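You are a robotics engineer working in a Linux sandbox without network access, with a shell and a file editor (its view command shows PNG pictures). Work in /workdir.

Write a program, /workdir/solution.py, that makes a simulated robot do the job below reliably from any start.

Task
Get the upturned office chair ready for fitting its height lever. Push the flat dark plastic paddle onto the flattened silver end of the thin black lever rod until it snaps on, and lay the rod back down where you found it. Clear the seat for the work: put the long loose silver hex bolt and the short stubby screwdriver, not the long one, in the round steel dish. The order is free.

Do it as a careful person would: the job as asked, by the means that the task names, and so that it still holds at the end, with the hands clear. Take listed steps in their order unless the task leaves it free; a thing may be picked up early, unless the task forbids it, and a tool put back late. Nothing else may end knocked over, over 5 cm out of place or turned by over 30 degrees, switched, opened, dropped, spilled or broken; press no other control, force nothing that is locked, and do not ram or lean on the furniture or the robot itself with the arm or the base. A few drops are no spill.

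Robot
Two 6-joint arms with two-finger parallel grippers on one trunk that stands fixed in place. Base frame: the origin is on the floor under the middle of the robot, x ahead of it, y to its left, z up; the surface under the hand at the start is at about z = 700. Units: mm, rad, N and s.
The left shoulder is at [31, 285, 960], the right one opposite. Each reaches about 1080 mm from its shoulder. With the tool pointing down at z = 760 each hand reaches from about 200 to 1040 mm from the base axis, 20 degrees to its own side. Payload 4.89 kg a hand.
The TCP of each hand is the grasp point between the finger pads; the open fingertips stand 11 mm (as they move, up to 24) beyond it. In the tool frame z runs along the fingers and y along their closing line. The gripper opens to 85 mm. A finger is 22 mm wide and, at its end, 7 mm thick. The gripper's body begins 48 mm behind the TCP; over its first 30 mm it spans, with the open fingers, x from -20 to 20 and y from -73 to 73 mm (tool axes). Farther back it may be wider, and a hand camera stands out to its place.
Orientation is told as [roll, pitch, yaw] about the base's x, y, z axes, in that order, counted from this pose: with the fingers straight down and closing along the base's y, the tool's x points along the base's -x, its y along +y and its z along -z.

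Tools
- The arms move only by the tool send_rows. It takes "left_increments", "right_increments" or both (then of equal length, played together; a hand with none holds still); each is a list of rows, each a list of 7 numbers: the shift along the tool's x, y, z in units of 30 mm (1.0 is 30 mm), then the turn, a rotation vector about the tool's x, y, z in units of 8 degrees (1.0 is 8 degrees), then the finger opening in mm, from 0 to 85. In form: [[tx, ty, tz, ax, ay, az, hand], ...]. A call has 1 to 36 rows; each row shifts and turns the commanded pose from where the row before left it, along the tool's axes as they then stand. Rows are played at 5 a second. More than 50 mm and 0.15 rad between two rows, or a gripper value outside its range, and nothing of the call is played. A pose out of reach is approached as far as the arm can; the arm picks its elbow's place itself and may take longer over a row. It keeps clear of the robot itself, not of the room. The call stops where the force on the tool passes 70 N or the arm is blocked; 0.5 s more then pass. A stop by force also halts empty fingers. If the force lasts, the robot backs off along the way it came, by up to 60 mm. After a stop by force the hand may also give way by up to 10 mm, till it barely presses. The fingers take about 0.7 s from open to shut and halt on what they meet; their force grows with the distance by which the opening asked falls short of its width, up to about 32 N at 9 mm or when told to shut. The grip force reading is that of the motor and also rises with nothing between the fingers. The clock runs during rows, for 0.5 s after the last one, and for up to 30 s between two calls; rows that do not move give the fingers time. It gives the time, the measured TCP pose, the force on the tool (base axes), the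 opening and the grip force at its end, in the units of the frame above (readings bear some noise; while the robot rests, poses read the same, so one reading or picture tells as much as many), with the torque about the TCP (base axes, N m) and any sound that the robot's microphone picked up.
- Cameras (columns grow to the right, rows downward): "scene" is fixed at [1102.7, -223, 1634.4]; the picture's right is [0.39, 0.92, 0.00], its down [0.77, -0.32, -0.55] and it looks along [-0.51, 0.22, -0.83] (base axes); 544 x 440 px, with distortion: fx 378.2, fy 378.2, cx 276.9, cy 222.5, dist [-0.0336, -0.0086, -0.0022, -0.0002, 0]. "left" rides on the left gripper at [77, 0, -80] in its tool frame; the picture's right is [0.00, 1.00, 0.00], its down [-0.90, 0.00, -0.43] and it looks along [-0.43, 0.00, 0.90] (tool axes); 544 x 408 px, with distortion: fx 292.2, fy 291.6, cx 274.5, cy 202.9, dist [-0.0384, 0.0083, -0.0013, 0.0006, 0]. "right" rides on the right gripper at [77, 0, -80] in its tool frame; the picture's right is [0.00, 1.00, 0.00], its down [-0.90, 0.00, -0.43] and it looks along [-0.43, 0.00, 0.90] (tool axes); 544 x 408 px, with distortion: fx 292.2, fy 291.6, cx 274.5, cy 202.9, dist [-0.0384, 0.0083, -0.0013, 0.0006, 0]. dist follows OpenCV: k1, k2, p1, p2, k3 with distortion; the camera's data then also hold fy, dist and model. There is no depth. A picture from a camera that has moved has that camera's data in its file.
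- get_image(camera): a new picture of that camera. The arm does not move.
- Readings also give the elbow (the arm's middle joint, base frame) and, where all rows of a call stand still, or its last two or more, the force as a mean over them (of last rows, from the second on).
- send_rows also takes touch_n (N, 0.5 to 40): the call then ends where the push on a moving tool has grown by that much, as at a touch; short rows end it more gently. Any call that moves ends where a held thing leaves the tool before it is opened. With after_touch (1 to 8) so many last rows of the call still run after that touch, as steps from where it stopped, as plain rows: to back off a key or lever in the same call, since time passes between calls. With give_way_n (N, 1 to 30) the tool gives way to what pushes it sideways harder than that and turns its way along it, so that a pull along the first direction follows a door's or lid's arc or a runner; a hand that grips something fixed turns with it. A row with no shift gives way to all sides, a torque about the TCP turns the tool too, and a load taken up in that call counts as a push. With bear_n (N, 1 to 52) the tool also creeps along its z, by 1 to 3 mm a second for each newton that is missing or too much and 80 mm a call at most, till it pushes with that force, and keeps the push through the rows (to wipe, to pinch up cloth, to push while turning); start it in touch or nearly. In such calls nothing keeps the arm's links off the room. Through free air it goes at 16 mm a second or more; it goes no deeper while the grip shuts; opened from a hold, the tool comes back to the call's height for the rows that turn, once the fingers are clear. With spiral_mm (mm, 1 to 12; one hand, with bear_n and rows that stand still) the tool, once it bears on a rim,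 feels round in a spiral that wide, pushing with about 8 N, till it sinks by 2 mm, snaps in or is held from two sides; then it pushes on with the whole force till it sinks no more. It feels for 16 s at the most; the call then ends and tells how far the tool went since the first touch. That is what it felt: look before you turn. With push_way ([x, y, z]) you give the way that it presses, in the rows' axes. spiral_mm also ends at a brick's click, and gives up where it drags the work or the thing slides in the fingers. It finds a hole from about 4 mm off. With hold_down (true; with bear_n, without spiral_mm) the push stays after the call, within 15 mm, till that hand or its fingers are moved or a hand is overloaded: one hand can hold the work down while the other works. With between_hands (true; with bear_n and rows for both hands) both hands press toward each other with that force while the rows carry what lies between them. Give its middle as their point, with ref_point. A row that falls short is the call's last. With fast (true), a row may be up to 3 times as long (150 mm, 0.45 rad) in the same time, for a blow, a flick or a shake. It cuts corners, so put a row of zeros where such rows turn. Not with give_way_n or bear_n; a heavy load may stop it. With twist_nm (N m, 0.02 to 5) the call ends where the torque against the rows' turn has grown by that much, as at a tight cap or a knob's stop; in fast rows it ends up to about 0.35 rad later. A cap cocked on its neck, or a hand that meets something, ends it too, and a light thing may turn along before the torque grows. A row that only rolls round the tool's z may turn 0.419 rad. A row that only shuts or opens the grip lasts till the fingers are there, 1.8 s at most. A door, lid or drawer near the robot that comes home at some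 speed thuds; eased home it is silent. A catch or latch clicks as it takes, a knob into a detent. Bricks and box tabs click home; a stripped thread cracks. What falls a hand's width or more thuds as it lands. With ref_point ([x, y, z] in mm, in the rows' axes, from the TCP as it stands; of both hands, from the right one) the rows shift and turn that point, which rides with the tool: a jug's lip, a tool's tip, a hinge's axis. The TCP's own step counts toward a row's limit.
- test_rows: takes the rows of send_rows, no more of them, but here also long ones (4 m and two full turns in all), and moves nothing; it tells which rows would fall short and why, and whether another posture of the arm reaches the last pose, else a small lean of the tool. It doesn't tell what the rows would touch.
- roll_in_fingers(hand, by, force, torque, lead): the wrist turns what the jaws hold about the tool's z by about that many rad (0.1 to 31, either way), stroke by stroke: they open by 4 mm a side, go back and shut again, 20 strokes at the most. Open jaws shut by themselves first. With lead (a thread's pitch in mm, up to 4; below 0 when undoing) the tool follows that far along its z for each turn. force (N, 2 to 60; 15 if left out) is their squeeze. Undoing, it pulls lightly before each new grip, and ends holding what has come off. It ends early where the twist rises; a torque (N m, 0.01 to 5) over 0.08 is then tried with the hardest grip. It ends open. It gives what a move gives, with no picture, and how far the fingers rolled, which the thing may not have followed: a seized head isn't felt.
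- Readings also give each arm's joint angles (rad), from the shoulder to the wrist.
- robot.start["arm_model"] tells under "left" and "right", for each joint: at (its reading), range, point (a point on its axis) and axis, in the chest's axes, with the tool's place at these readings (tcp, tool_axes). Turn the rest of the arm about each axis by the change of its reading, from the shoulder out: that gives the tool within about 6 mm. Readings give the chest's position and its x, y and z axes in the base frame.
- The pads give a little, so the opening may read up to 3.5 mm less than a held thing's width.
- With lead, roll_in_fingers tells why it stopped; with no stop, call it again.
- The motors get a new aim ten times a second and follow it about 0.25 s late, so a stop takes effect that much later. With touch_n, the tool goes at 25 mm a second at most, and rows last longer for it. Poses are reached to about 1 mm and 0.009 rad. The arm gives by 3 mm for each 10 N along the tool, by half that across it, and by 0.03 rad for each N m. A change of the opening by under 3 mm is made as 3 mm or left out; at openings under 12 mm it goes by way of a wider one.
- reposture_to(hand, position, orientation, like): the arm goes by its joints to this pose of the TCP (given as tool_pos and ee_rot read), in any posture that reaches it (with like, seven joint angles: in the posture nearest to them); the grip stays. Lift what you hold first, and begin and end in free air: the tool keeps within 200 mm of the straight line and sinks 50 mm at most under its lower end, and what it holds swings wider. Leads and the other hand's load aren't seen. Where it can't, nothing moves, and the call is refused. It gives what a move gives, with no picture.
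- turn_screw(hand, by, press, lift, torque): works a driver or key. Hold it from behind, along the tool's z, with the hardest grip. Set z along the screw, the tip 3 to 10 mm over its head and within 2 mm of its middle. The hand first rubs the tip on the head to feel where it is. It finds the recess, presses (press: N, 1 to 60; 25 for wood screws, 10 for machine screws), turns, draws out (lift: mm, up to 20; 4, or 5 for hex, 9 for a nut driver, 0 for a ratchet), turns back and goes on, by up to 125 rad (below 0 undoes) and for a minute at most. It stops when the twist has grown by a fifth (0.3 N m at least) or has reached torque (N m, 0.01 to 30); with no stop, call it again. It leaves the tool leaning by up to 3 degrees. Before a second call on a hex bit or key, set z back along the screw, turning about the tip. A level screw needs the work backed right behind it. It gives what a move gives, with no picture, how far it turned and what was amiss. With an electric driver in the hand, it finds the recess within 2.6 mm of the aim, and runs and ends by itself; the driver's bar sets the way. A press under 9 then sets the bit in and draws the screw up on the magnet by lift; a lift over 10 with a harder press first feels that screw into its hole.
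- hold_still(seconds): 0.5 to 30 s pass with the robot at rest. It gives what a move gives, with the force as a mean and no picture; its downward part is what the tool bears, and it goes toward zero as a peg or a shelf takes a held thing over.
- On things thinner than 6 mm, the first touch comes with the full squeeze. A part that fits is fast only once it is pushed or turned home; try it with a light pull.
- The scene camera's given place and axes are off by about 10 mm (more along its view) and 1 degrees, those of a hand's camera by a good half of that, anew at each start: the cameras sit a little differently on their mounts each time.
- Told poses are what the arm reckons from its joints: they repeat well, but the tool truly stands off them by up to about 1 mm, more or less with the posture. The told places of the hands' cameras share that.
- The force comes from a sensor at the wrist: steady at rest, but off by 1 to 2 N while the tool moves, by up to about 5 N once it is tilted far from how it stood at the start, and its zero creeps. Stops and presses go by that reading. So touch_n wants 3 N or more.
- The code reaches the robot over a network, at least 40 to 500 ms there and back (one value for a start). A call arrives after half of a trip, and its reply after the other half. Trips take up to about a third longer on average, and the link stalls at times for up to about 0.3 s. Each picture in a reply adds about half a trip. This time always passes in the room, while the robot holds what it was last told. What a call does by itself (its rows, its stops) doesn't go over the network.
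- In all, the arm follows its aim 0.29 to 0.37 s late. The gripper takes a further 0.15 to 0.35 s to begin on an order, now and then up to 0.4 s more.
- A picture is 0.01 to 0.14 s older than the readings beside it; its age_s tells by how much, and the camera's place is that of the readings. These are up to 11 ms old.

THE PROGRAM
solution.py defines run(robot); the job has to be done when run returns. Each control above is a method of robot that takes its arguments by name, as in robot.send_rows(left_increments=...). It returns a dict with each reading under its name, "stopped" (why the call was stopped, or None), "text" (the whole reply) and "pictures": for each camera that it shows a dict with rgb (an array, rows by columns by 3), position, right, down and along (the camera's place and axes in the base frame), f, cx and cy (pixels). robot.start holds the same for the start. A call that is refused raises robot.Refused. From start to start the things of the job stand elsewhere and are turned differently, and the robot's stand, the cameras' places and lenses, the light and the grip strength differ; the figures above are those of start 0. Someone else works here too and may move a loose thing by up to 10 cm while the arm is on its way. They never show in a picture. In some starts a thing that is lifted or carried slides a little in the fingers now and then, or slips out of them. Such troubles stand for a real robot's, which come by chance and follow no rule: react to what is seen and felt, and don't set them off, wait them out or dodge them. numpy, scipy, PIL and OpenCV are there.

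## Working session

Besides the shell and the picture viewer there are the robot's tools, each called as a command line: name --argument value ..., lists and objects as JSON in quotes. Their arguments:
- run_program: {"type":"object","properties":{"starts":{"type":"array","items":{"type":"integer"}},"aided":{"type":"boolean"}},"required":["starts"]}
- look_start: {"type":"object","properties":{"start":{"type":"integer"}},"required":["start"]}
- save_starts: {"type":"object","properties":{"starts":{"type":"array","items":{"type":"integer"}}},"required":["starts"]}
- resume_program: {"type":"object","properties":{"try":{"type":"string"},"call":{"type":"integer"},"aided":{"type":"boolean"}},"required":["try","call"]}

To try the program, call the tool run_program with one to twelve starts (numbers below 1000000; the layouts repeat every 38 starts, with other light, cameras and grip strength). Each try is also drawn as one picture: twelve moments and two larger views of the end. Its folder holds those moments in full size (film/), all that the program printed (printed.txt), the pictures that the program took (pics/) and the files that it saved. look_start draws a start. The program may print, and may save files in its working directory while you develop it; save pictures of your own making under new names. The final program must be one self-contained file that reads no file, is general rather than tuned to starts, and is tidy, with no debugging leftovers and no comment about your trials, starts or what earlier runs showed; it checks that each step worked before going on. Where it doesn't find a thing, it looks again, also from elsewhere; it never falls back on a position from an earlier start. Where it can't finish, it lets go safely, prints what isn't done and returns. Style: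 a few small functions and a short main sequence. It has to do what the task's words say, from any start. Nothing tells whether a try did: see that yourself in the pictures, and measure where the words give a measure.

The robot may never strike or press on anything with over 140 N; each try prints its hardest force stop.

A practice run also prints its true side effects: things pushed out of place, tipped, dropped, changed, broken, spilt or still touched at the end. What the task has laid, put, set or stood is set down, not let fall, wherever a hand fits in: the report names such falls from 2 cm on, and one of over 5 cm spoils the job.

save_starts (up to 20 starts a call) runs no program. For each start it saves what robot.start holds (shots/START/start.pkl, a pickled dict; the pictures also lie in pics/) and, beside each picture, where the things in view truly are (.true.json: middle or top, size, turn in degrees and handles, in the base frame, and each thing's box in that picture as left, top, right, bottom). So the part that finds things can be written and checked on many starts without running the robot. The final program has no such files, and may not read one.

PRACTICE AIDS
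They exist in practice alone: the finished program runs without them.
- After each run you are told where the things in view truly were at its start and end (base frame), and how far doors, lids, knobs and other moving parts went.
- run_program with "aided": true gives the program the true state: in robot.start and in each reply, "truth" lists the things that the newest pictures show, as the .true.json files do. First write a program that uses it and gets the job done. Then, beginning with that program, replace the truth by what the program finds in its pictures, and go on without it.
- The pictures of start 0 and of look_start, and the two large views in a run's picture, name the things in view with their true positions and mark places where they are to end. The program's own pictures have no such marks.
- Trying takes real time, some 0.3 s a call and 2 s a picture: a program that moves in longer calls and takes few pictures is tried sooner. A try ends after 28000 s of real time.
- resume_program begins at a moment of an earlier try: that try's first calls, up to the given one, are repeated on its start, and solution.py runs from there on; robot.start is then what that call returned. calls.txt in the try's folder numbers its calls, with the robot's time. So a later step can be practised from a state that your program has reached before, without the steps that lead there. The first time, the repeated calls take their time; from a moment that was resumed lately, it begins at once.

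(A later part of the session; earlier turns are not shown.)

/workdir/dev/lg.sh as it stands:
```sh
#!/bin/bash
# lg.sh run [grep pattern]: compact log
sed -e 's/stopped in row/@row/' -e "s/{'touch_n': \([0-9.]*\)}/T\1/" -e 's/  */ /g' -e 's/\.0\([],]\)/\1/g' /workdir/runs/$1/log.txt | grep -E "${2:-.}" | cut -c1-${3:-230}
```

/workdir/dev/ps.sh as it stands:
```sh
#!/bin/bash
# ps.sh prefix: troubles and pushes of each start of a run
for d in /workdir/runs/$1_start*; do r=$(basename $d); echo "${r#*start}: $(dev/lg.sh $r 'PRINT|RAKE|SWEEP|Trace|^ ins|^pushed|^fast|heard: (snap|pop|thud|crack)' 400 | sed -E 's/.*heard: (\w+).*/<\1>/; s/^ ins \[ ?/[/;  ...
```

```bash
cd /workdir && dev/lg.sh 056_start210 . 220 | sed -n '/^plan/,$p' | head -70
```

```text
plan left [ 30. -60. 45. 20.] depth None
#90 PICK rod left tilt0 roll0 sk0 (-20, 7.2, 8, 30, 0, 0.0) hv90 c6
 #93 still rod True 
 #97 t247 left 3r [514.3 -74.8 725.7] F [0.4 0. 0.6] gap 7.9 29.9 
 #98 t248 left 4r [514.5 -75. 745.5] F [ 0.8 -0.1 -1.5] gap 7.9 29.8 
 #99 t251 left 9r [674. -95.5 763.3] F [ 0.5 -0.3 -1.4] gap 7.9 29.6 
#99 PICK paddle right tilt10 roll0 sk0 (-12, 7, 46, 66, 0, 0.0) hv90 c12
 #101 still paddle True 
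 #105 t266 right 3r [ 576. -251.2 724.1] F [-0.4 -0.2 0.3] gap 46.1 30.2 
 #106 t268 right 4r [ 576.2 -251.1 744.3] F [ 0.2 -0.2 -0.4] gap 46.1 29.6 
 #107 t270 right 7r [ 490.2 -161.5 762.3] F [ 0.4 -0.2 0. ] gap 46.1 30.1 
#107 PUSH (691.8,-89.2,700 y19.4 s0.00)
 ins [-27.3 -0.7 0.1]
 #108 t271 right 4r T6.0 [ 508.2 -154.1 762. ] F [ 0. -0.6 -0.1] gap 46.1 29.8 
 #109 t279 right 34r T4.0 [ 566.8 -133.4 761.9] F [-0.6 -0.6 -1.7] gap 46.1 30.2 
 ins [54.2 -0.2 -1. ]
 ins [54.2 -0.2 -1. ]
 ins [54.2 -0.2 -1. ]
 ins [54.2 -0.2 -1. ]
 ins [54.2 -0.2 -1. ]
 ins [54.2 -0.2 -1. ]
 ins [54.2 -0.2 -1. ]
pushed False
 #110 t280 right 1r [ 566.2 -133.8 761.5] F [-0.2 -0.5 -1.3] gap 46.1 29.7 
 #111 t281 right 1r [ 564.8 -133.6 761.7] F [ 0.4 -0.4 -1.1] gap 46.1 29.7 
 #112 t282 right 1r [ 564. -134. 761.7] F [ 0. -0.2 -0.6] gap 46.1 29.6 
 #113 t283 right 1r [ 562.3 -135.4 761.8] F [ 0.3 -0.2 -0.6] gap 46.1 29.7 
 #114 t284 right 1r [ 561. -134.9 761.8] F [ 0.2 -0.7 -0.2] gap 46.1 29.4 
 #115 t285 right 1r [ 560.6 -135.4 762.1] F [ 0.5 -0.2 -0.7] gap 46.1 30.1 
 #116 t286 right 1r [ 559.3 -136.2 761.9] F [ 0.2 0.1 -0.2] gap 46.1 29.6 
 #117 t287 right 1r [ 558.3 -136.9 761.7] F [-0.1 -0.2 -0.1] gap 46.1 29.6 
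 #118 t288 right 1r [ 556.7 -136.5 761.8] F [ 0.3 -0.2 0.4] gap 46.1 29.8 
 #119 t289 right 1r [ 556. -137.2 761.6] F [ 0.3 -0.4 0.3] gap 46.1 29.4 
 #120 t290 right 1r [ 554.5 -138. 762. ] F [0.2 0.2 0. ] gap 46.1 29.8 
 #121 t291 right 1r [ 553. -137.7 761.7] F [ 0.5 -0.1 -0.3] gap 46.1 29.8 
 #122 t292 right 1r [ 552.4 -138.3 761.9] F [ 0.4 -0.1 -0.1] gap 46.1 29.5 
 #123 t293 right 1r [ 551.5 -139. 761.9] F [ 0.3 -0.1 -0.1] gap 46.1 30.1 
 #124 t294 right 1r [ 550.1 -139.9 761.6] F [ 0.2 -0.2 -0.6] gap 46.1 29.5 
 #125 t295 right 1r [ 548.8 -139.8 761.6] F [ 0. -0.2 -0.2] gap 46.1 29.8 
 #126 t296 right 1r [ 547.3 -140.5 762.2] F [-0.3 0. 0.1] gap 46.1 29.6 
 #127 t298 right 1r [ 546.7 -141.3 761.9] F [-0.2 -0.3 0.2] gap 46.1 29.6 
 #128 t298 right 1r [ 545.1 -140.9 762.2] F [-0.3 -0.1 -0.4] gap 46.1 29.9 
 #129 t300 right 1r [ 544.5 -141.3 762. ] F [-0.2 -0.1 -0.2] gap 46.1 29.7 
fast False
 ins [30.7 -0.1 0. ]
 #130 t304 right 19r [ 491.4 -160.2 762. ] F [ 0. -0.2 -0.2] gap 46.1 30.2 
PRINT Trouble: the paddle did not go on.
#130 RECOVER
 #132 t308 right 7r [ 576.8 -250.5 746.6] F [ 0. -0.2 -0.6] gap 46.1 29.9 
#132 SET [ 577.8 -250.6 724.9]
 #133 t309 right 2r T6.0 [ 576.8 -250.7 737.8] F [ 0.3 -0.3 0.1] gap 46.1 29.4 
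 #134 t312 right 25r T4.0 [ 576.8 -250.5 731.7] F [ 0.6 -0.2 0.6] gap 46.1 29.9 @row 8 (right hand): TOUCH
 #135 t312 right 1r [ 576.2 -251.3 732.5] F [ 0.2 -0.5 -0.4] gap 46.1 30.1 
 #140 t324 left 1r [673.1 -96.1 748.4] F [ 0.8 -0.1 -1. ] gap 7.9 29.8 
#140 SET [673. -95.9 726. ]
 #141 t326 left 2r T6.0 [673.2 -95.9 740.1] F [ 0.7 -0.2 -0.7] gap 7.9 30.1 
 #142 t329 left 25r T4.0 [673.6 -96.1 726.5] F [ 0.5 -0.5 0.3] gap 7.9 29.8 @row 13 (left hand): TOUCH
 #143 t330 left 1r [673.5 -96.1 727. ] F [ 0.4 -0.2 -0.9] gap 7.9 29.7 
 #148 sight rod r8 (693.3,-90.4,700 y19.3 s0.89) 
 #148 sight rod r130 (693.3,-90.4,700 y19.3 s0.89) 
 #150 sight paddle r8 (591.8,-251.2,700 y0.1 s0.76) 
 #150 sight paddle r130 (591.8,-251.2,700 y0.1 s0.76) 
plan left [-136.9 0.1 45. 0.3] depth None
#150 PICK rod left tilt0 roll0 sk0 (-20, 7.2, 8, 30, 0, 0.0) hv90 c5
 #152 still rod True 
 #156 t356 left 3r [674.2 -96.6 726. ] F [ 0.8 -0.3 0.4] gap 7.9 29.4 
 #157 t358 left 4r [674. -96.6 746.1] F [ 0.8 -0.2 -1.1] gap 7.9 30.2 
 #158 t359 left 1r [673.6 -96. 763.6] F [ 0.5 -0.4 -1.5] gap 7.9 29.6 
#158 PICK paddle right tilt10 roll0 sk0 (-12, 7, 46, 66, 0, 0.0) hv90 c11
 #160 still paddle True 
```

```bash
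cd /workdir && dev/lg.sh 056_start213 . 220 | sed -n '/^plan/,$p' | head -50
```

```text
plan left [ 30. -60. 45. 0.] depth None
#88 PICK rod left tilt0 roll0 sk0 (-20, 7.2, 8, 30, 0, 0.0) hv90 c4
 #91 still rod True 
 #95 t223 left 3r [514.8 -24.4 726.2] F [-0.3 0.3 -0.2] gap 8.0 27.6 
 #96 t225 left 4r [514.8 -24.5 746.4] F [-0.3 0.8 -1.5] gap 8.0 27.5 
 #97 t227 left 9r [680.9 -85.2 763.1] F [-0.3 0.5 -1.3] gap 8.0 27.6 
#97 PICK paddle right tilt20 roll0 sk0 (-12, 7, 46, 66, 0, 0.0) hv90 c19
 #99 still paddle True 
 #103 t241 right 3r [ 575.8 -200.1 726.6] F [-0.1 0. 0.5] gap 46.1 27.8 
 #104 t242 right 4r [ 576.1 -200.1 746.3] F [ 0.3 -0.3 -0.1] gap 46.1 27.8 
 #105 t245 right 9r [487.3 -85.1 764. ] F [ 0.3 -1.1 0.5] gap 46.1 28.1 
#105 PUSH (700,-85.2,700 y-0.2 s0.00)
 ins [-24.6 -0.6 0.4]
 #106 t247 right 3r T6.0 [503.5 -83.9 763.4] F [-0.2 -0.2 0.7] gap 46.1 28.1 
 #107 t254 right 34r T4.0 [564.8 -84.7 763.3] F [-1. -0.4 -2.4] gap 46.1 27.4 
 ins [53.1 -0.1 -1.6]
 ins [53.1 -0.1 -1.6]
 ins [53.1 -0.1 -1.6]
 ins [53.1 -0.1 -1.6]
 ins [53.1 -0.1 -1.6]
 ins [53.1 -0.1 -1.6]
 ins [53.1 -0.1 -1.6]
pushed False
 #108 t255 right 1r [564.1 -84.9 763.4] F [ 0.2 -0.3 -2.5] gap 46.1 27.9 
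 #109 t256 right 1r [562.9 -84.4 763.8] F [ 0.4 -0.6 -2.3] gap 46.1 27.7 
 #110 t257 right 1r [561.6 -85. 763.8] F [ 0.1 -0.2 -1. ] gap 46.1 27.4 
 #111 t258 right 1r [560. -84.4 763.6] F [ 0.4 -0.8 -0.5] gap 46.1 27.4 
 #112 t259 right 1r [559.1 -84.8 763.9] F [ 0.4 -0.9 -0.7] gap 46.1 27.8 
 #113 t260 right 1r [557.8 -84.1 763.7] F [ 0.8 -0.8 -0.1] gap 46.1 27.6 
 #114 t261 right 1r [556.8 -84.2 763.6] F [ 0.5 -0.4 0.2] gap 46.1 27.8 
 #115 t262 right 1r [556.2 -84.9 763.7] F [ 0.4 -0.6 0.4] gap 46.1 27.9 
 #116 t263 right 1r [554.1 -84.4 764.3] F [ 0.9 -0.6 0.3] gap 46.1 27.7 
 #117 t264 right 1r [553.3 -84.7 764.1] F [ 0.6 -0.4 0.6] gap 46.1 28.1 
 #118 t265 right 1r [552.1 -84.2 764. ] F [ 0.4 -0.1 0.3] gap 46.1 27.6 
 #119 t266 right 1r [551.4 -84.6 764. ] F [ 0.8 -0.3 0.5] gap 46.1 27.7 
 #120 t266 right 1r [549.4 -84.1 763.9] F [ 0.6 -0.2 0.5] gap 46.1 27.9 
 #121 t267 right 1r [548.4 -84.5 763.8] F [0.8 0.1 0.8] gap 46.1 27.3 
 #122 t268 right 1r [547.3 -84.7 763.8] F [1. 0.2 0.5] gap 46.1 27.6 
 #123 t269 right 1r [546.2 -84.1 763.8] F [0.7 0. 0.7] gap 46.1 27.7 
 #124 t270 right 1r [545.4 -84.6 763.5] F [0.8 0.2 0.5] gap 46.1 27.9 
 #125 t271 right 1r [544.3 -84.7 763.5] F [0.9 0. 0.5] gap 46.1 27.9 
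 #126 t272 right 1r [542.9 -84.3 764.4] F [ 0.5 -0.2 0.4] gap 46.1 27.9 
 #127 t273 right 1r [542.1 -84.7 763.8] F [0.2 0.1 0.7] gap 46.1 27.3 
fast False
 ins [30.2 0.1 0.2]
 #128 t278 right 19r [486.6 -84.4 764.2] F [0.2 0.1 0.3] gap 46.1 27.5 
PRINT Trouble: the paddle did not go on.
#128 RECOVER
 #130 t282 right 9r [ 577.6 -199.9 749.1] F [-0.2 0.4 0. ] gap 46.1 28.1 
#130 SET [ 576.5 -199.8 725.7]
```

run_program --starts '[215,216,217,218,219,220,221,222,223,224,225,226]'

```text
start 215: the program ran to its end; ended at 313 s after 138 calls; force stops 0; side effects: none; picture: runs/057_start215/film.png
truly, at the start (base frame, mm): height lever rod middle [436.0, -74.0, 708.0], turned -90.0 degrees; hex bolt middle [850.0, 170.0, 779.0], turned -177.0 degrees; steel parts dish middle [497.0, 281.0, 721.0], turned -21.0 degrees; stubby screwdriver middle [1011.0, -11.0, 786.0], turned -75.0 degrees; castor middle [743.0, 240.0, 1229.0], turned -90.0 degrees; third castor wheel middle [743.0, 237.0, 1245.0], turned to -0.0 degrees (shut 0.0, open 360.0); lever paddle middle [491.0, -250.0, 707.0], turned -90.0 degrees; sponge middle [645.0, -360.0, 716.0]; gas lift column middle [1008.0, 165.0, 1090.0], slid to 69.2 (shut 0.0, open 100.0); cross-head screwdriver middle [903.0, -244.0, 711.0], turned -22.0 degrees; five-star base middle [1008.0, 165.0, 1168.0], turned to -0.0 degrees (shut 0.0, open 360.0); near left plate screw middle [907.0, 246.0, 767.0], turned -75.0 degrees
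truly, at the end (base frame, mm): height lever rod middle [438.0, -76.0, 708.0], turned -90.0 degrees; hex bolt middle [518.0, 276.0, 723.0], turned -136.0 degrees; steel parts dish middle [497.0, 281.0, 721.0], turned -21.0 degrees; stubby screwdriver middle [486.0, 289.0, 730.0], turned -107.0 degrees; castor middle [743.0, 240.0, 1229.0], turned -90.0 degrees; third castor wheel middle [743.0, 237.0, 1245.0], turned to -0.0 degrees (shut 0.0, open 360.0); spray bottle trigger middle [644.0, -716.0, 925.0], turned to -0.0 degrees (shut 0.0, open 20.0)
truly, parts that move: third castor wheel turns from 0 (shut) to 360 (open) degrees: -0 at the start, -0 to -0 on the way, -0 at the end; gas lift column slides from 0 (shut) to 100 (open) mm: 69.2 at the start, 69.2 to 69.4 on the way, 69.4 at the end; five-star base turns from 0 (shut) to 360 (open) degrees: -0 at the start, -0 to -0 on the way, -0 at the end; worn castor wheel turns from 0 (shut) to 360 (open) degrees: -0 at the start, -0 to -0 on the way, -0 at the end; spray bottle trigger turns from 0 (shut) to 20 (open) degrees: -0 at the start, -0 to -0 on the way, -0 at the end; tool drawer slides from 0 (shut) to 330 (open) mm: 0 at the start, 0 to 0 on the way, 0 at the end; tilt tension knob turns from 0 (shut) to 2160 (open) degrees: 720 at the start, 720 to 720 on the way, 720 at the end; gas lift socket turns from 0 (shut) to 12 (open) degrees: -0 at the start, -0 to -0 on the way, -0 at the end

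start 216: the program ran to its end; ended at 475 s after 202 calls; force stops 0; side effects: none; picture: runs/057_start216/film.png
truly, at the start (base frame, mm): height lever rod middle [468.0, -8.0, 708.0], turned -135.0 degrees; hex bolt middle [1026.0, -40.0, 779.0], turned -102.0 degrees; steel parts dish middle [763.0, 322.0, 721.0], turned 42.0 degrees; stubby screwdriver middle [980.0, -403.0, 786.0], turned -33.0 degrees; worn castor middle [755.0, -293.0, 1229.0], turned -135.0 degrees; worn castor wheel middle [753.0, -296.0, 1245.0], turned to -0.0 degrees (shut 0.0, open 360.0); sponge middle [414.0, -357.0, 716.0]; lever paddle middle [383.0, -171.0, 707.0], turned -135.0 degrees; castor middle [907.0, -1.0, 1229.0], turned -135.0 degrees; cross-head screwdriver middle [678.0, -457.0, 711.0], turned -67.0 degrees; third castor wheel middle [905.0, -4.0, 1245.0], turned to -0.0 degrees (shut 0.0, open 360.0)
truly, at the end (base frame, mm): height lever rod middle [470.0, -8.0, 708.0], turned -135.0 degrees; hex bolt middle [773.0, 311.0, 723.0], turned -137.0 degrees; steel parts dish middle [763.0, 322.0, 721.0], turned 42.0 degrees; stubby screwdriver middle [746.0, 329.0, 730.0], turned 30.0 degrees; spray bottle trigger middle [161.0, -608.0, 925.0], turned to -0.0 degrees (shut 0.0, open 20.0); worn castor wheel middle [753.0, -296.0, 1245.0], turned to 0.0 degrees (shut 0.0, open 360.0); worn castor middle [755.0, -293.0, 1229.0], turned -135.0 degrees
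truly, parts that move: worn castor wheel turns from 0 (shut) to 360 (open) degrees: -0 at the start, -0 to -0 on the way, 0 at the end; third castor wheel turns from 0 (shut) to 360 (open) degrees: -0 at the start, -0 to -0 on the way, -0 at the end; spray bottle trigger turns from 0 (shut) to 20 (open) degrees: -0 at the start, -0 to -0 on the way, -0 at the end; tool drawer slides from 0 (shut) to 330 (open) mm: 0 at the start, 0 to 0 on the way, 0 at the end; spare castor wheel turns from 0 (shut) to 360 (open) degrees: -0 at the start, -0 to -0 on the way, -0 at the end; lever keeper screw turns from 0 (shut) to 1080 (open) degrees: 0 at the start, 0 to 0 on the way, 0 at the end; keeper tab washer turns from 0 (shut) to 180 (open) degrees: -0 at the start, -0 to -0 on the way, -0 at the end; gas lift socket turns from 0 (shut) to 12 (open) degrees: -0 at the start, -0 to -0 on the way, -0 at the end

start 217: the program ran to its end; ended at 342 s after 135 calls; force stops 0; side effects: none; picture: runs/057_start217/film.png
truly, at the start (base frame, mm): height lever rod middle [536.0, -24.0, 708.0], turned -90.0 degrees; hex bolt middle [1035.0, 21.0, 779.0], turned -64.0 degrees; steel parts dish middle [529.0, 95.0, 721.0], turned -99.0 degrees; stubby screwdriver middle [994.0, 174.0, 786.0], turned 106.0 degrees; lever paddle middle [591.0, -200.0, 707.0], turned -90.0 degrees; sponge middle [745.0, -310.0, 716.0]; castor middle [843.0, 290.0, 1229.0], turned -90.0 degrees; third castor wheel middle [843.0, 287.0, 1245.0], turned to -0.0 degrees (shut 0.0, open 360.0); tool drawer middle [617.0, 164.0, 591.0], slid to 0.0 (shut 0.0, open 330.0)
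truly, at the end (base frame, mm): height lever rod middle [536.0, -25.0, 708.0], turned -90.0 degrees; hex bolt middle [547.0, 84.0, 723.0], turned -91.0 degrees; steel parts dish middle [529.0, 95.0, 721.0], turned -99.0 degrees; stubby screwdriver middle [517.0, 102.0, 730.0], turned 60.0 degrees
truly, parts that move: third castor wheel turns from 0 (shut) to 360 (open) degrees: -0 at the start, -0 to -0 on the way, -0 at the end; tool drawer slides from 0 (shut) to 330 (open) mm: 0 at the start, 0 to 0 on the way, 0 at the end; worn castor wheel turns from 0 (shut) to 360 (open) degrees: -0 at the start, -0 to -0 on the way, 0 at the end; tilt tension knob turns from 0 (shut) to 2160 (open) degrees: 720 at the start, 720 to 720 on the way, 720 at the end; gas lift socket turns from 0 (shut) to 12 (open) degrees: -0 at the start, -0 to -0 on the way, -0 at the end; gas lift column slides from 0 (shut) to 100 (open) mm: 69.2 at the start, 69.2 to 69.4 on the way, 69.4 at the end; lever keeper screw turns from 0 (shut) to 1080 (open) degrees: 0 at the start, 0 to 0 on the way, 0 at the end; keeper tab washer turns from 0 (shut) to 180 (open) degrees: -0 at the start, -0 to -0 on the way, -0 at the end

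start 218: the program ran to its end; ended at 534 s after 255 calls; force stops 0; side effects: none; picture: runs/057_start218/film.png
truly, at the start (base frame, mm): height lever rod middle [536.0, -124.0, 708.0], turned -90.0 degrees; hex bolt middle [896.0, 155.0, 779.0], turned -57.0 degrees; steel parts dish middle [637.0, 52.0, 721.0], turned 93.0 degrees; stubby screwdriver middle [1024.0, -93.0, 786.0], turned -115.0 degrees; sponge middle [745.0, -410.0, 716.0]; lever paddle middle [591.0, -300.0, 707.0], turned -90.0 degrees; castor middle [843.0, 190.0, 1229.0], turned -90.0 degrees; third castor wheel middle [843.0, 187.0, 1245.0], turned to -0.0 degrees (shut 0.0, open 360.0); cross-head screwdriver middle [1003.0, -294.0, 711.0], turned -22.0 degrees; worn castor middle [941.0, -124.0, 1229.0], turned -90.0 degrees; worn castor wheel middle [941.0, -127.0, 1245.0], turned to -0.0 degrees (shut 0.0, open 360.0)
truly, at the end (base frame, mm): height lever rod middle [535.0, -123.0, 708.0], turned -90.0 degrees; hex bolt middle [656.0, 58.0, 723.0], turned -106.0 degrees; steel parts dish middle [637.0, 52.0, 721.0], turned 93.0 degrees; stubby screwdriver middle [635.0, 58.0, 730.0], turned -60.0 degrees
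truly, parts that move: third castor wheel turns from 0 (shut) to 360 (open) degrees: -0 at the start, -0 to -0 on the way, -0 at the end; worn castor wheel turns from 0 (shut) to 360 (open) degrees: -0 at the start, -0 to -0 on the way, 0 at the end; tool drawer slides from 0 (shut) to 330 (open) mm: 0 at the start, 0 to 0 on the way, 0 at the end; tilt tension knob turns from 0 (shut) to 2160 (open) degrees: 720 at the start, 720 to 720 on the way, 720 at the end; gas lift socket turns from 0 (shut) to 12 (open) degrees: -0 at the start, -0 to -0 on the way, -0 at the end; gas lift column slides from 0 (shut) to 100 (open) mm: 69.2 at the start, 69.2 to 69.4 on the way, 69.4 at the end; lever keeper screw turns from 0 (shut) to 1080 (open) degrees: 0 at the start, 0 to 0 on the way, 0 at the end; keeper tab washer turns from 0 (shut) to 180 (open) degrees: -0 at the start, -0 to -0 on the way, -0 at the end

start 219: the program ran to its end; ended at 334 s after 139 calls; force stops 0; side effects: none; picture: runs/057_start219/film.png
truly, at the start (base frame, mm): height lever rod middle [586.0, -24.0, 708.0], turned -90.0 degrees; hex bolt middle [1000.0, 296.0, 779.0], turned 42.0 degrees; steel parts dish middle [685.0, 371.0, 721.0], turned -35.0 degrees; stubby screwdriver middle [1080.0, 155.0, 786.0], turned 5.0 degrees; lever paddle middle [641.0, -200.0, 707.0], turned -90.0 degrees; castor middle [893.0, 290.0, 1229.0], turned -90.0 degrees; third castor wheel middle [893.0, 287.0, 1245.0], turned to -0.0 degrees (shut 0.0, open 360.0)
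truly, at the end (base frame, mm): height lever rod middle [586.0, -24.0, 708.0], turned -90.0 degrees; hex bolt middle [705.0, 372.0, 723.0], turned 59.0 degrees; steel parts dish middle [685.0, 371.0, 721.0], turned -35.0 degrees; stubby screwdriver middle [668.0, 378.0, 730.0], turned 31.0 degrees
truly, parts that move: third castor wheel turns from 0 (shut) to 360 (open) degrees: -0 at the start, -0 to -0 on the way, -0 at the end; tool drawer slides from 0 (shut) to 330 (open) mm: 0 at the start, 0 to 0 on the way, 0 at the end; worn castor wheel turns from 0 (shut) to 360 (open) degrees: 0 at the start, 0 to 0 on the way, 0 at the end; tilt tension knob turns from 0 (shut) to 2160 (open) degrees: 720 at the start, 720 to 720 on the way, 720 at the end; gas lift socket turns from 0 (shut) to 12 (open) degrees: -0 at the start, -0 to -0 on the way, -0 at the end; gas lift column slides from 0 (shut) to 100 (open) mm: 69.2 at the start, 69.2 to 69.4 on the way, 69.4 at the end; lever keeper screw turns from 0 (shut) to 1080 (open) degrees: 0 at the start, 0 to 0 on the way, 0 at the end; keeper tab washer turns from 0 (shut) to 180 (open) degrees: -0 at the start, -0 to -0 on the way, -0 at the end

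start 220: the program ran to its end; ended at 315 s after 140 calls; force stops 0; side effects: none; picture: runs/057_start220/film.png
truly, at the start (base frame, mm): height lever rod middle [586.0, -24.0, 708.0], turned -90.0 degrees; hex bolt middle [1035.0, 25.0, 779.0], turned -104.0 degrees; steel parts dish middle [573.0, 263.0, 721.0], turned 149.0 degrees; stubby screwdriver middle [984.0, 352.0, 786.0], turned 77.0 degrees; castor middle [893.0, 290.0, 1229.0], turned -90.0 degrees; third castor wheel middle [893.0, 287.0, 1245.0], turned to -0.0 degrees (shut 0.0, open 360.0); lever paddle middle [641.0, -200.0, 707.0], turned -90.0 degrees
truly, at the end (base frame, mm): height lever rod middle [586.0, -25.0, 708.0], turned -90.0 degrees; hex bolt middle [585.0, 257.0, 723.0], turned -121.0 degrees; steel parts dish middle [573.0, 263.0, 721.0], turned 149.0 degrees; stubby screwdriver middle [558.0, 273.0, 730.0], turned 30.0 degrees
truly, parts that move: third castor wheel turns from 0 (shut) to 360 (open) degrees: -0 at the start, -0 to -0 on the way, -0 at the end; tool drawer slides from 0 (shut) to 330 (open) mm: 0 at the start, 0 to 0 on the way, 0 at the end; worn castor wheel turns from 0 (shut) to 360 (open) degrees: -0 at the start, -0 to -0 on the way, -0 at the end; gas lift socket turns from 0 (shut) to 12 (open) degrees: -0 at the start, -0 to -0 on the way, -0 at the end; lever keeper screw turns from 0 (shut) to 1080 (open) degrees: 0 at the start, 0 to 0 on the way, 0 at the end; keeper tab washer turns from 0 (shut) to 180 (open) degrees: -0 at the start, -0 to -0 on the way, -0 at the end; five-star base turns from 0 (shut) to 360 (open) degrees: -0 at the start, -0 to -0 on the way, -0 at the end; tilt tension knob turns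 from 0 (shut) to 2160 (open) degrees: 720 at the start, 720 to 720 on the way, 720 at the end

start 221: the program ran to its end; ended at 328 s after 158 calls; force stops 0; side effects: none; picture: runs/057_start221/film.png
truly, at the start (base frame, mm): height lever rod middle [486.0, -74.0, 708.0], turned -90.0 degrees; hex bolt middle [955.0, -41.0, 779.0], turned 34.0 degrees; steel parts dish middle [582.0, 153.0, 721.0], turned 159.0 degrees; stubby screwdriver middle [939.0, 119.0, 786.0], turned -65.0 degrees; castor middle [793.0, 240.0, 1229.0], turned -90.0 degrees; third castor wheel middle [793.0, 237.0, 1245.0], turned to -0.0 degrees (shut 0.0, open 360.0); lever paddle middle [541.0, -250.0, 707.0], turned -90.0 degrees; sponge middle [695.0, -360.0, 716.0]; cross-head screwdriver middle [953.0, -244.0, 711.0], turned -22.0 degrees
truly, at the end (base frame, mm): height lever rod middle [488.0, -74.0, 708.0], turned -90.0 degrees; hex bolt middle [601.0, 158.0, 723.0], turned 74.0 degrees; steel parts dish middle [582.0, 153.0, 721.0], turned 159.0 degrees; stubby screwdriver middle [564.0, 160.0, 730.0], turned -75.0 degrees
truly, parts that move: third castor wheel turns from 0 (shut) to 360 (open) degrees: -0 at the start, -0 to -0 on the way, -0 at the end; tool drawer slides from 0 (shut) to 330 (open) mm: 0 at the start, 0 to 0 on the way, 0 at the end; worn castor wheel turns from 0 (shut) to 360 (open) degrees: -0 at the start, -0 to -0 on the way, -0 at the end; parts drawer slides from 0 (shut) to 330 (open) mm: 0 at the start, 0 to 0 on the way, 0 at the end; tilt tension knob turns from 0 (shut) to 2160 (open) degrees: 720 at the start, 720 to 720 on the way, 720 at the end; gas lift socket turns from 0 (shut) to 12 (open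) degrees: -0 at the start, -0 to -0 on the way, -0 at the end; gas lift column slides from 0 (shut) to 100 (open) mm: 69.2 at the start, 69.2 to 69.4 on the way, 69.4 at the end; lever keeper screw turns from 0 (shut) to 1080 (open) degrees: 0 at the start, 0 to 0 on the way, 0 at the end

start 222: the program ran to its end; ended at 580 s after 256 calls; force stops 0; side effects: none; picture: runs/057_start222/film.png
truly, at the start (base frame, mm): height lever rod middle [586.0, -124.0, 708.0], turned -90.0 degrees; hex bolt middle [1054.0, -107.0, 779.0], turned -155.0 degrees; steel parts dish middle [747.0, 58.0, 721.0], turned -92.0 degrees; stubby screwdriver middle [975.0, 153.0, 786.0], turned -160.0 degrees; castor middle [893.0, 190.0, 1229.0], turned -90.0 degrees; third castor wheel middle [893.0, 187.0, 1245.0], turned to -0.0 degrees (shut 0.0, open 360.0); lever paddle middle [641.0, -300.0, 707.0], turned -90.0 degrees; sponge middle [795.0, -410.0, 716.0]
truly, at the end (base frame, mm): height lever rod middle [580.0, -127.0, 708.0], turned -90.0 degrees; hex bolt middle [748.0, 36.0, 722.0], turned -147.0 degrees; steel parts dish middle [747.0, 58.0, 721.0], turned -92.0 degrees; stubby screwdriver middle [733.0, 64.0, 730.0], turned -120.0 degrees
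truly, parts that move: third castor wheel turns from 0 (shut) to 360 (open) degrees: -0 at the start, -0 to -0 on the way, -0 at the end; tool drawer slides from 0 (shut) to 330 (open) mm: 0 at the start, 0 to 0 on the way, 0 at the end; worn castor wheel turns from 0 (shut) to 360 (open) degrees: -0 at the start, -0 to -0 on the way, -0 at the end; tilt tension knob turns from 0 (shut) to 2160 (open) degrees: 720 at the start, 720 to 720 on the way, 720 at the end; gas lift socket turns from 0 (shut) to 12 (open) degrees: -0 at the start, -0 to -0 on the way, -0 at the end; gas lift column slides from 0 (shut) to 100 (open) mm: 69.2 at the start, 69.2 to 69.4 on the way, 69.4 at the end; lever keeper screw turns from 0 (shut) to 1080 (open) degrees: 0 at the start, 0 to 0 on the way, 0 at the end; keeper tab washer turns from 0 (shut) to 180 (open) degrees: -0 at the start, -0 to -0 on the way, -0 at the end

start 223: the program ran to its end; ended at 343 s after 147 calls; force stops 0; side effects: none; picture: runs/057_start223/film.png
truly, at the start (base frame, mm): height lever rod middle [536.0, -24.0, 708.0], turned -90.0 degrees; hex bolt middle [973.0, 406.0, 779.0], turned -120.0 degrees; steel parts dish middle [577.0, 162.0, 721.0], turned -37.0 degrees; stubby screwdriver middle [1022.0, 68.0, 786.0], turned 99.0 degrees; castor middle [843.0, 290.0, 1229.0], turned -90.0 degrees; third castor wheel middle [843.0, 287.0, 1245.0], turned to -0.0 degrees (shut 0.0, open 360.0); lever paddle middle [591.0, -200.0, 707.0], turned -90.0 degrees; sponge middle [745.0, -310.0, 716.0]; worn castor middle [941.0, -24.0, 1229.0], turned -90.0 degrees; worn castor wheel middle [941.0, -27.0, 1245.0], turned to -0.0 degrees (shut 0.0, open 360.0); cross-head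 screwdriver middle [1003.0, -194.0, 711.0], turned -22.0 degrees
truly, at the end (base frame, mm): height lever rod middle [536.0, -24.0, 708.0], turned -90.0 degrees; hex bolt middle [589.0, 169.0, 723.0], turned -91.0 degrees; steel parts dish middle [577.0, 162.0, 721.0], turned -37.0 degrees; stubby screwdriver middle [568.0, 147.0, 730.0], turned -45.0 degrees
truly, parts that move: third castor wheel turns from 0 (shut) to 360 (open) degrees: -0 at the start, -0 to -0 on the way, -0 at the end; worn castor wheel turns from 0 (shut) to 360 (open) degrees: -0 at the start, -0 to -0 on the way, -0 at the end; tool drawer slides from 0 (shut) to 330 (open) mm: 0 at the start, 0 to 0 on the way, 0 at the end; tilt tension knob turns from 0 (shut) to 2160 (open) degrees: 720 at the start, 720 to 720 on the way, 720 at the end; gas lift socket turns from 0 (shut) to 12 (open) degrees: -0 at the start, -0 to -0 on the way, -0 at the end; lever keeper screw turns from 0 (shut) to 1080 (open) degrees: 0 at the start, 0 to 0 on the way, 0 at the end; gas lift column slides from 0 (shut) to 100 (open) mm: 69.2 at the start, 69.2 to 69.4 on the way, 69.4 at the end; keeper tab washer turns from 0 (shut) to 180 (open) degrees: -0 at the start, -0 to -0 on the way, -0 at the end

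start 224: the program ran to its end; ended at 420 s after 189 calls; force stops 0; side effects: none; picture: runs/057_start224/film.png
truly, at the start (base frame, mm): height lever rod middle [486.0, -74.0, 708.0], turned -90.0 degrees; hex bolt middle [849.0, 219.0, 779.0], turned -42.0 degrees; steel parts dish middle [596.0, 132.0, 721.0], turned 63.0 degrees; stubby screwdriver middle [965.0, -25.0, 786.0], turned 154.0 degrees; castor middle [793.0, 240.0, 1229.0], turned -90.0 degrees; third castor wheel middle [793.0, 237.0, 1245.0], turned to -0.0 degrees (shut 0.0, open 360.0); sponge middle [695.0, -360.0, 716.0]; lever paddle middle [541.0, -250.0, 707.0], turned -90.0 degrees; worn castor middle [891.0, -74.0, 1229.0], turned -90.0 degrees; worn castor wheel middle [891.0, -77.0, 1245.0], turned to -0.0 degrees (shut 0.0, open 360.0); near left plate screw middle [957.0, 246.0, 767.0], turned -75.0 degrees
truly, at the end (base frame, mm): height lever rod middle [488.0, -76.0, 708.0], turned -90.0 degrees; hex bolt middle [611.0, 141.0, 723.0], turned -62.0 degrees; steel parts dish middle [596.0, 132.0, 721.0], turned 63.0 degrees; stubby screwdriver middle [592.0, 124.0, 730.0], turned 60.0 degrees
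truly, parts that move: third castor wheel turns from 0 (shut) to 360 (open) degrees: -0 at the start, -0 to -0 on the way, -0 at the end; worn castor wheel turns from 0 (shut) to 360 (open) degrees: -0 at the start, -0 to -0 on the way, -0 at the end; tool drawer slides from 0 (shut) to 330 (open) mm: 0 at the start, 0 to 0 on the way, 0 at the end; tilt tension knob turns from 0 (shut) to 2160 (open) degrees: 720 at the start, 720 to 720 on the way, 720 at the end; gas lift socket turns from 0 (shut) to 12 (open) degrees: -0 at the start, -0 to -0 on the way, -0 at the end; gas lift column slides from 0 (shut) to 100 (open) mm: 69.2 at the start, 69.2 to 69.4 on the way, 69.4 at the end; lever keeper screw turns from 0 (shut) to 1080 (open) degrees: 0 at the start, 0 to 0 on the way, 0 at the end; keeper tab washer turns from 0 (shut) to 180 (open) degrees: -0 at the start, -0 to -0 on the way, -0 at the end

start 225: the program ran to its end; ended at 317 s after 148 calls; force stops 0; side effects: none; picture: runs/057_start225/film.png
truly, at the start (base frame, mm): height lever rod middle [486.0, -74.0, 708.0], turned -90.0 degrees; hex bolt middle [952.0, 75.0, 779.0], turned -111.0 degrees; steel parts dish middle [490.0, 297.0, 721.0], turned -170.0 degrees; stubby screwdriver middle [929.0, -11.0, 786.0], turned -5.0 degrees; castor middle [793.0, 240.0, 1229.0], turned -90.0 degrees; third castor wheel middle [793.0, 237.0, 1245.0], turned to -0.0 degrees (shut 0.0, open 360.0); lever paddle middle [541.0, -250.0, 707.0], turned -90.0 degrees; sponge middle [695.0, -360.0, 716.0]; worn castor middle [891.0, -74.0, 1229.0], turned -90.0 degrees; worn castor wheel middle [891.0, -77.0, 1245.0], turned to -0.0 degrees (shut 0.0, open 360.0); cross-head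 screwdriver middle [953.0, -244.0, 711.0], turned -22.0 degrees
truly, at the end (base frame, mm): height lever rod middle [487.0, -74.0, 708.0], turned -89.0 degrees; hex bolt middle [493.0, 298.0, 723.0], turned -45.0 degrees; steel parts dish middle [490.0, 297.0, 721.0], turned -170.0 degrees; stubby screwdriver middle [479.0, 281.0, 730.0], turned 142.0 degrees
truly, parts that move: third castor wheel turns from 0 (shut) to 360 (open) degrees: -0 at the start, -0 to -0 on the way, -0 at the end; worn castor wheel turns from 0 (shut) to 360 (open) degrees: -0 at the start, -0 to -0 on the way, -0 at the end; tool drawer slides from 0 (shut) to 330 (open) mm: 0 at the start, 0 to 0 on the way, 0 at the end; tilt tension knob turns from 0 (shut) to 2160 (open) degrees: 720 at the start, 720 to 720 on the way, 720 at the end; gas lift socket turns from 0 (shut) to 12 (open) degrees: -0 at the start, -0 to -0 on the way, -0 at the end; gas lift column slides from 0 (shut) to 100 (open) mm: 69.2 at the start, 69.2 to 69.4 on the way, 69.4 at the end; keeper tab washer turns from 0 (shut) to 180 (open) degrees: -0 at the start, -0 to -0 on the way, -0 at the end; lever keeper screw turns from 0 (shut) to 1080 (open) degrees: 0 at the start, 0 to 0 on the way, 0 at the end

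start 226: the program ran to its end; ended at 324 s after 143 calls; force stops 0; side effects: none; picture: runs/057_start226/film.png
truly, at the start (base frame, mm): height lever rod middle [536.0, -74.0, 708.0], turned -90.0 degrees; hex bolt middle [994.0, 352.0, 779.0], turned -168.0 degrees; steel parts dish middle [599.0, 288.0, 721.0], turned -31.0 degrees; stubby screwdriver middle [917.0, 150.0, 786.0], turned 171.0 degrees; castor middle [843.0, 240.0, 1229.0], turned -90.0 degrees; third castor wheel middle [843.0, 237.0, 1245.0], turned to -0.0 degrees (shut 0.0, open 360.0); lever paddle middle [591.0, -250.0, 707.0], turned -90.0 degrees; sponge middle [745.0, -360.0, 716.0]
truly, at the end (base frame, mm): height lever rod middle [535.0, -75.0, 708.0], turned -90.0 degrees; hex bolt middle [615.0, 289.0, 723.0], turned -119.0 degrees; steel parts dish middle [599.0, 288.0, 721.0], turned -31.0 degrees; stubby screwdriver middle [582.0, 287.0, 730.0], turned -75.0 degrees
truly, parts that move: third castor wheel turns from 0 (shut) to 360 (open) degrees: -0 at the start, -0 to -0 on the way, -0 at the end; tool drawer slides from 0 (shut) to 330 (open) mm: 0 at the start, 0 to 0 on the way, 0 at the end; worn castor wheel turns from 0 (shut) to 360 (open) degrees: -0 at the start, -0 to -0 on the way, 0 at the end; tilt tension knob turns from 0 (shut) to 2160 (open) degrees: 720 at the start, 720 to 720 on the way, 720 at the end; gas lift socket turns from 0 (shut) to 12 (open) degrees: -0 at the start, -0 to -0 on the way, -0 at the end; gas lift column slides from 0 (shut) to 100 (open) mm: 69.2 at the start, 69.2 to 69.4 on the way, 69.4 at the end; lever keeper screw turns from 0 (shut) to 1080 (open) degrees: 0 at the start, 0 to 0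 on the way, 0 at the end; keeper tab washer turns from 0 (shut) to 180 (open) degrees: -0 at the start, -0 to -0 on the way, -0 at the end
```

```bash
cd /workdir && dev/ps.sh 057 | sed -E 's/(\[[^]]*\] )\1+/\1/g' | cut -c1-700
```

```text
215: [-25.5 -1.8 0.7] [41.3 -0.2 -0.1] <snap> pT fT Done. 
216: the bolt does not sit between the fingers. the right hand was @row 5 (right hand): the held thing left the tool;  [-23.2 -0.6 0.9] [40.8 0.7 0.4] <snap> pT fT Done. 
217: [-25. -0.8 -0.6] [41.4 0.1 0.1] <snap> pT fT Done. 
218: [-25. -1.7 1.9] [3.6 0.6 0. ] [4.2 -0.2 -0.3] pF fF [-13.6 1.2 0.3] the paddle did not go on. [-24.1 -1.7 0.1] [40.7 0.6 0.2] <snap> pT fT Done. 
219: [-25.1 0.2 0.2] [39.4 -0.1 0.5] <snap> pT fT Done. 
220: [-25. 0.9 1.5] [-0.7 0.1 -0.3] [39.2 1.8 3.9] <snap> pT fT Done. 
221: the bolt does not sit between the fingers. [-24. -2.2 1.2] [43. 0.5 -0.4] <snap> pT fT Done. 
222: [-25. -0.9 0.1] [1.5 -0.2 0.3] [44.3 1. 6.3] <snap> pT fT #125 RAKE bolt (1115.7,-33,770 y-175.8 s0.90) right 85 [1026.2 -33. 98 #132 SWEEP right bolt [1026.2 -33. 989.7] [ 9.7 0. -2.6] [-115. -0. 0. the bolt lay where no hand could take it. the right hand was @row 15 (right hand): the held thing left the tool; the right hand was @row 2 (right hand): the held thing left the tool;  Done. 
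223: [-25.4 1.1 1.9] [39.9 -0.4 0.4] <snap> pT fT Done. 
224: the left hand was @row 8 (left hand): the held thing left the tool; th #62 SWEEP left bolt [774.2 213.5 732. ] [ 4.8 1.3 -8.7] [ 0.5 -100. 0. the bolt lay where no hand could take it. [-24.4 -0.3 0.8] [-0.6 0.9 -0.7] [15. 2. 4.1] [39.7 0. 6.3] <snap> pT fT Done. 
225: [-25.3 -1.8 -0. ] [41.4 0.4 0.1] <snap> pT fT Done. 
226: [-26.6 0. -0.7] [38.6 0.6 -0.6] <snap> pT fT Done. 
```

```bash
cd /workdir && dev/lg.sh 057_start218 . 260 | sed -n '/^plan/,$p' | grep -v ' 1r ' | head -48
```

```text
plan left [ 30. -60. 45. 45.] depth None
#88 PICK rod left tilt0 roll0 sk0 (-20, 7.2, 8, 30, 0, 0.0) hv90 c8
 #91 still rod True 
 #95 t221 left 3r [ 513.8 -123.4 725.3] F [-0.3 -0.4 -0.1] gap 8.0 33.4 
 #96 t223 left 4r [ 513.8 -123.1 745.1] F [-0.3 0.4 -1.7] gap 8.0 33.2 
 #97 t225 left 10r [ 646.1 -101.4 762.7] F [-0.6 -0.2 -1.3] gap 8.0 32.5 
#97 PICK paddle right tilt0 roll0 sk0 (-12, 7, 46, 66, 0, 0.0) hv90 c2
 #99 still paddle True 
 #103 t239 right 3r [ 579.9 -299.4 723.7] F [ 0.5 -0.7 0.5] gap 46.0 32.7 
 #104 t241 right 4r [ 579. -299.8 743.4] F [ 0.4 -0.1 -0.2] gap 46.0 32.7 
 #105 t243 right 9r [ 510.5 -237.7 761.8] F [ 0.4 -0.8 -0.5] gap 46.0 32.5 
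#105 PUSH (659.5,-87.9,700 y44.6 s0.00)
 ins [-25. -1.7 1.9]
 #106 t245 right 3r T6.0 [ 521. -223.8 759.4] F [ 0.4 -1.6 -0.3] gap 46.0 32.6 
 #107 t247 right 34r T4.0 [ 530.5 -215.1 759.3] F [ 0.3 -1.1 -0.9] gap 46.0 32.8 @row 10 (right hand): TOUCH
 ins [3.6 0.6 0. ]
 ins [3.6 0.6 0. ]
 #109 t266 right 10r {'bear_n': 14, 'spiral_mm': 4} [ 533.1 -211. 761.5] F [-4.5 -7.1 -1.1] gap 46.0 32.6 the right tool went since the first touch: [1.2, 2.5, -0.1]
 ins [ 4.2 -0.2 -0.3]
 ins [ 4.2 -0.2 -0.3]
 ins [ 4.2 -0.2 -0.3]
 ins [ 4.2 -0.2 -0.3]
 ins [ 4.2 -0.2 -0.3]
 ins [ 4.2 -0.2 -0.3]
pushed False
fast False
 ins [-13.6 1.2 0.3]
 #130 t286 right 4r [ 509.5 -234. 763.6] F [ 1. -1.5 -0.4] gap 46.0 32.5 
PRINT Trouble: the paddle did not go on.
#130 RECOVER
 #132 t291 right 9r [ 578.9 -299.6 744.6] F [ 0.1 -1. -0.8] gap 46.0 32.0 
#132 SET [ 578.5 -299.1 723.3]
 #133 t292 right 2r T6.0 [ 578.8 -299.7 737.2] F [ 0.4 -1.1 -0.2] gap 46.0 32.3 
 #134 t294 right 25r T4.0 [ 579. -299.6 733.7] F [ 0.5 -0.9 0.7] gap 46.0 32.3 @row 5 (right hand): TOUCH
#140 SET [ 645.3 -102. 726. ]
 #141 t307 left 2r T6.0 [ 645. -101.7 740.1] F [-0.4 -0.2 -1. ] gap 8.0 32.1 
 #142 t310 left 25r T4.0 [ 645.7 -101.9 726.9] F [-0.1 -0.3 -1.2] gap 8.0 33.4 @row 13 (left hand): TOUCH
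 #148 sight rod r8 (662.4,-86.5,700 y44.6 s0.97) 
 #148 sight rod r130 (662.4,-86.5,700 y44.6 s0.97) 
 #150 sight paddle r8 (588.7,-300.1,700 y-0.8 s0.77) 
 #150 sight paddle r130 (588.7,-300.1,700 y-0.8 s0.77) 
plan left [-138.5 0.2 45. 0.1] depth None
#150 PICK rod left tilt0 roll0 sk0 (-20, 7.2, 8, 30, 0, 0.0) hv90 c4
 #152 still rod True 
 #156 t337 left 3r [ 647.8 -100.2 726.2] F [-0.2 0. -0.2] gap 8.0 32.7 
 #157 t339 left 4r [ 647.7 -100.4 746.2] F [-0.6 0.1 -2.1] gap 8.0 33.3 
#158 PICK paddle right tilt0 roll0 sk0 (-12, 7, 46, 66, 0, 0.0) hv90 c2
 #160 still paddle True 
```

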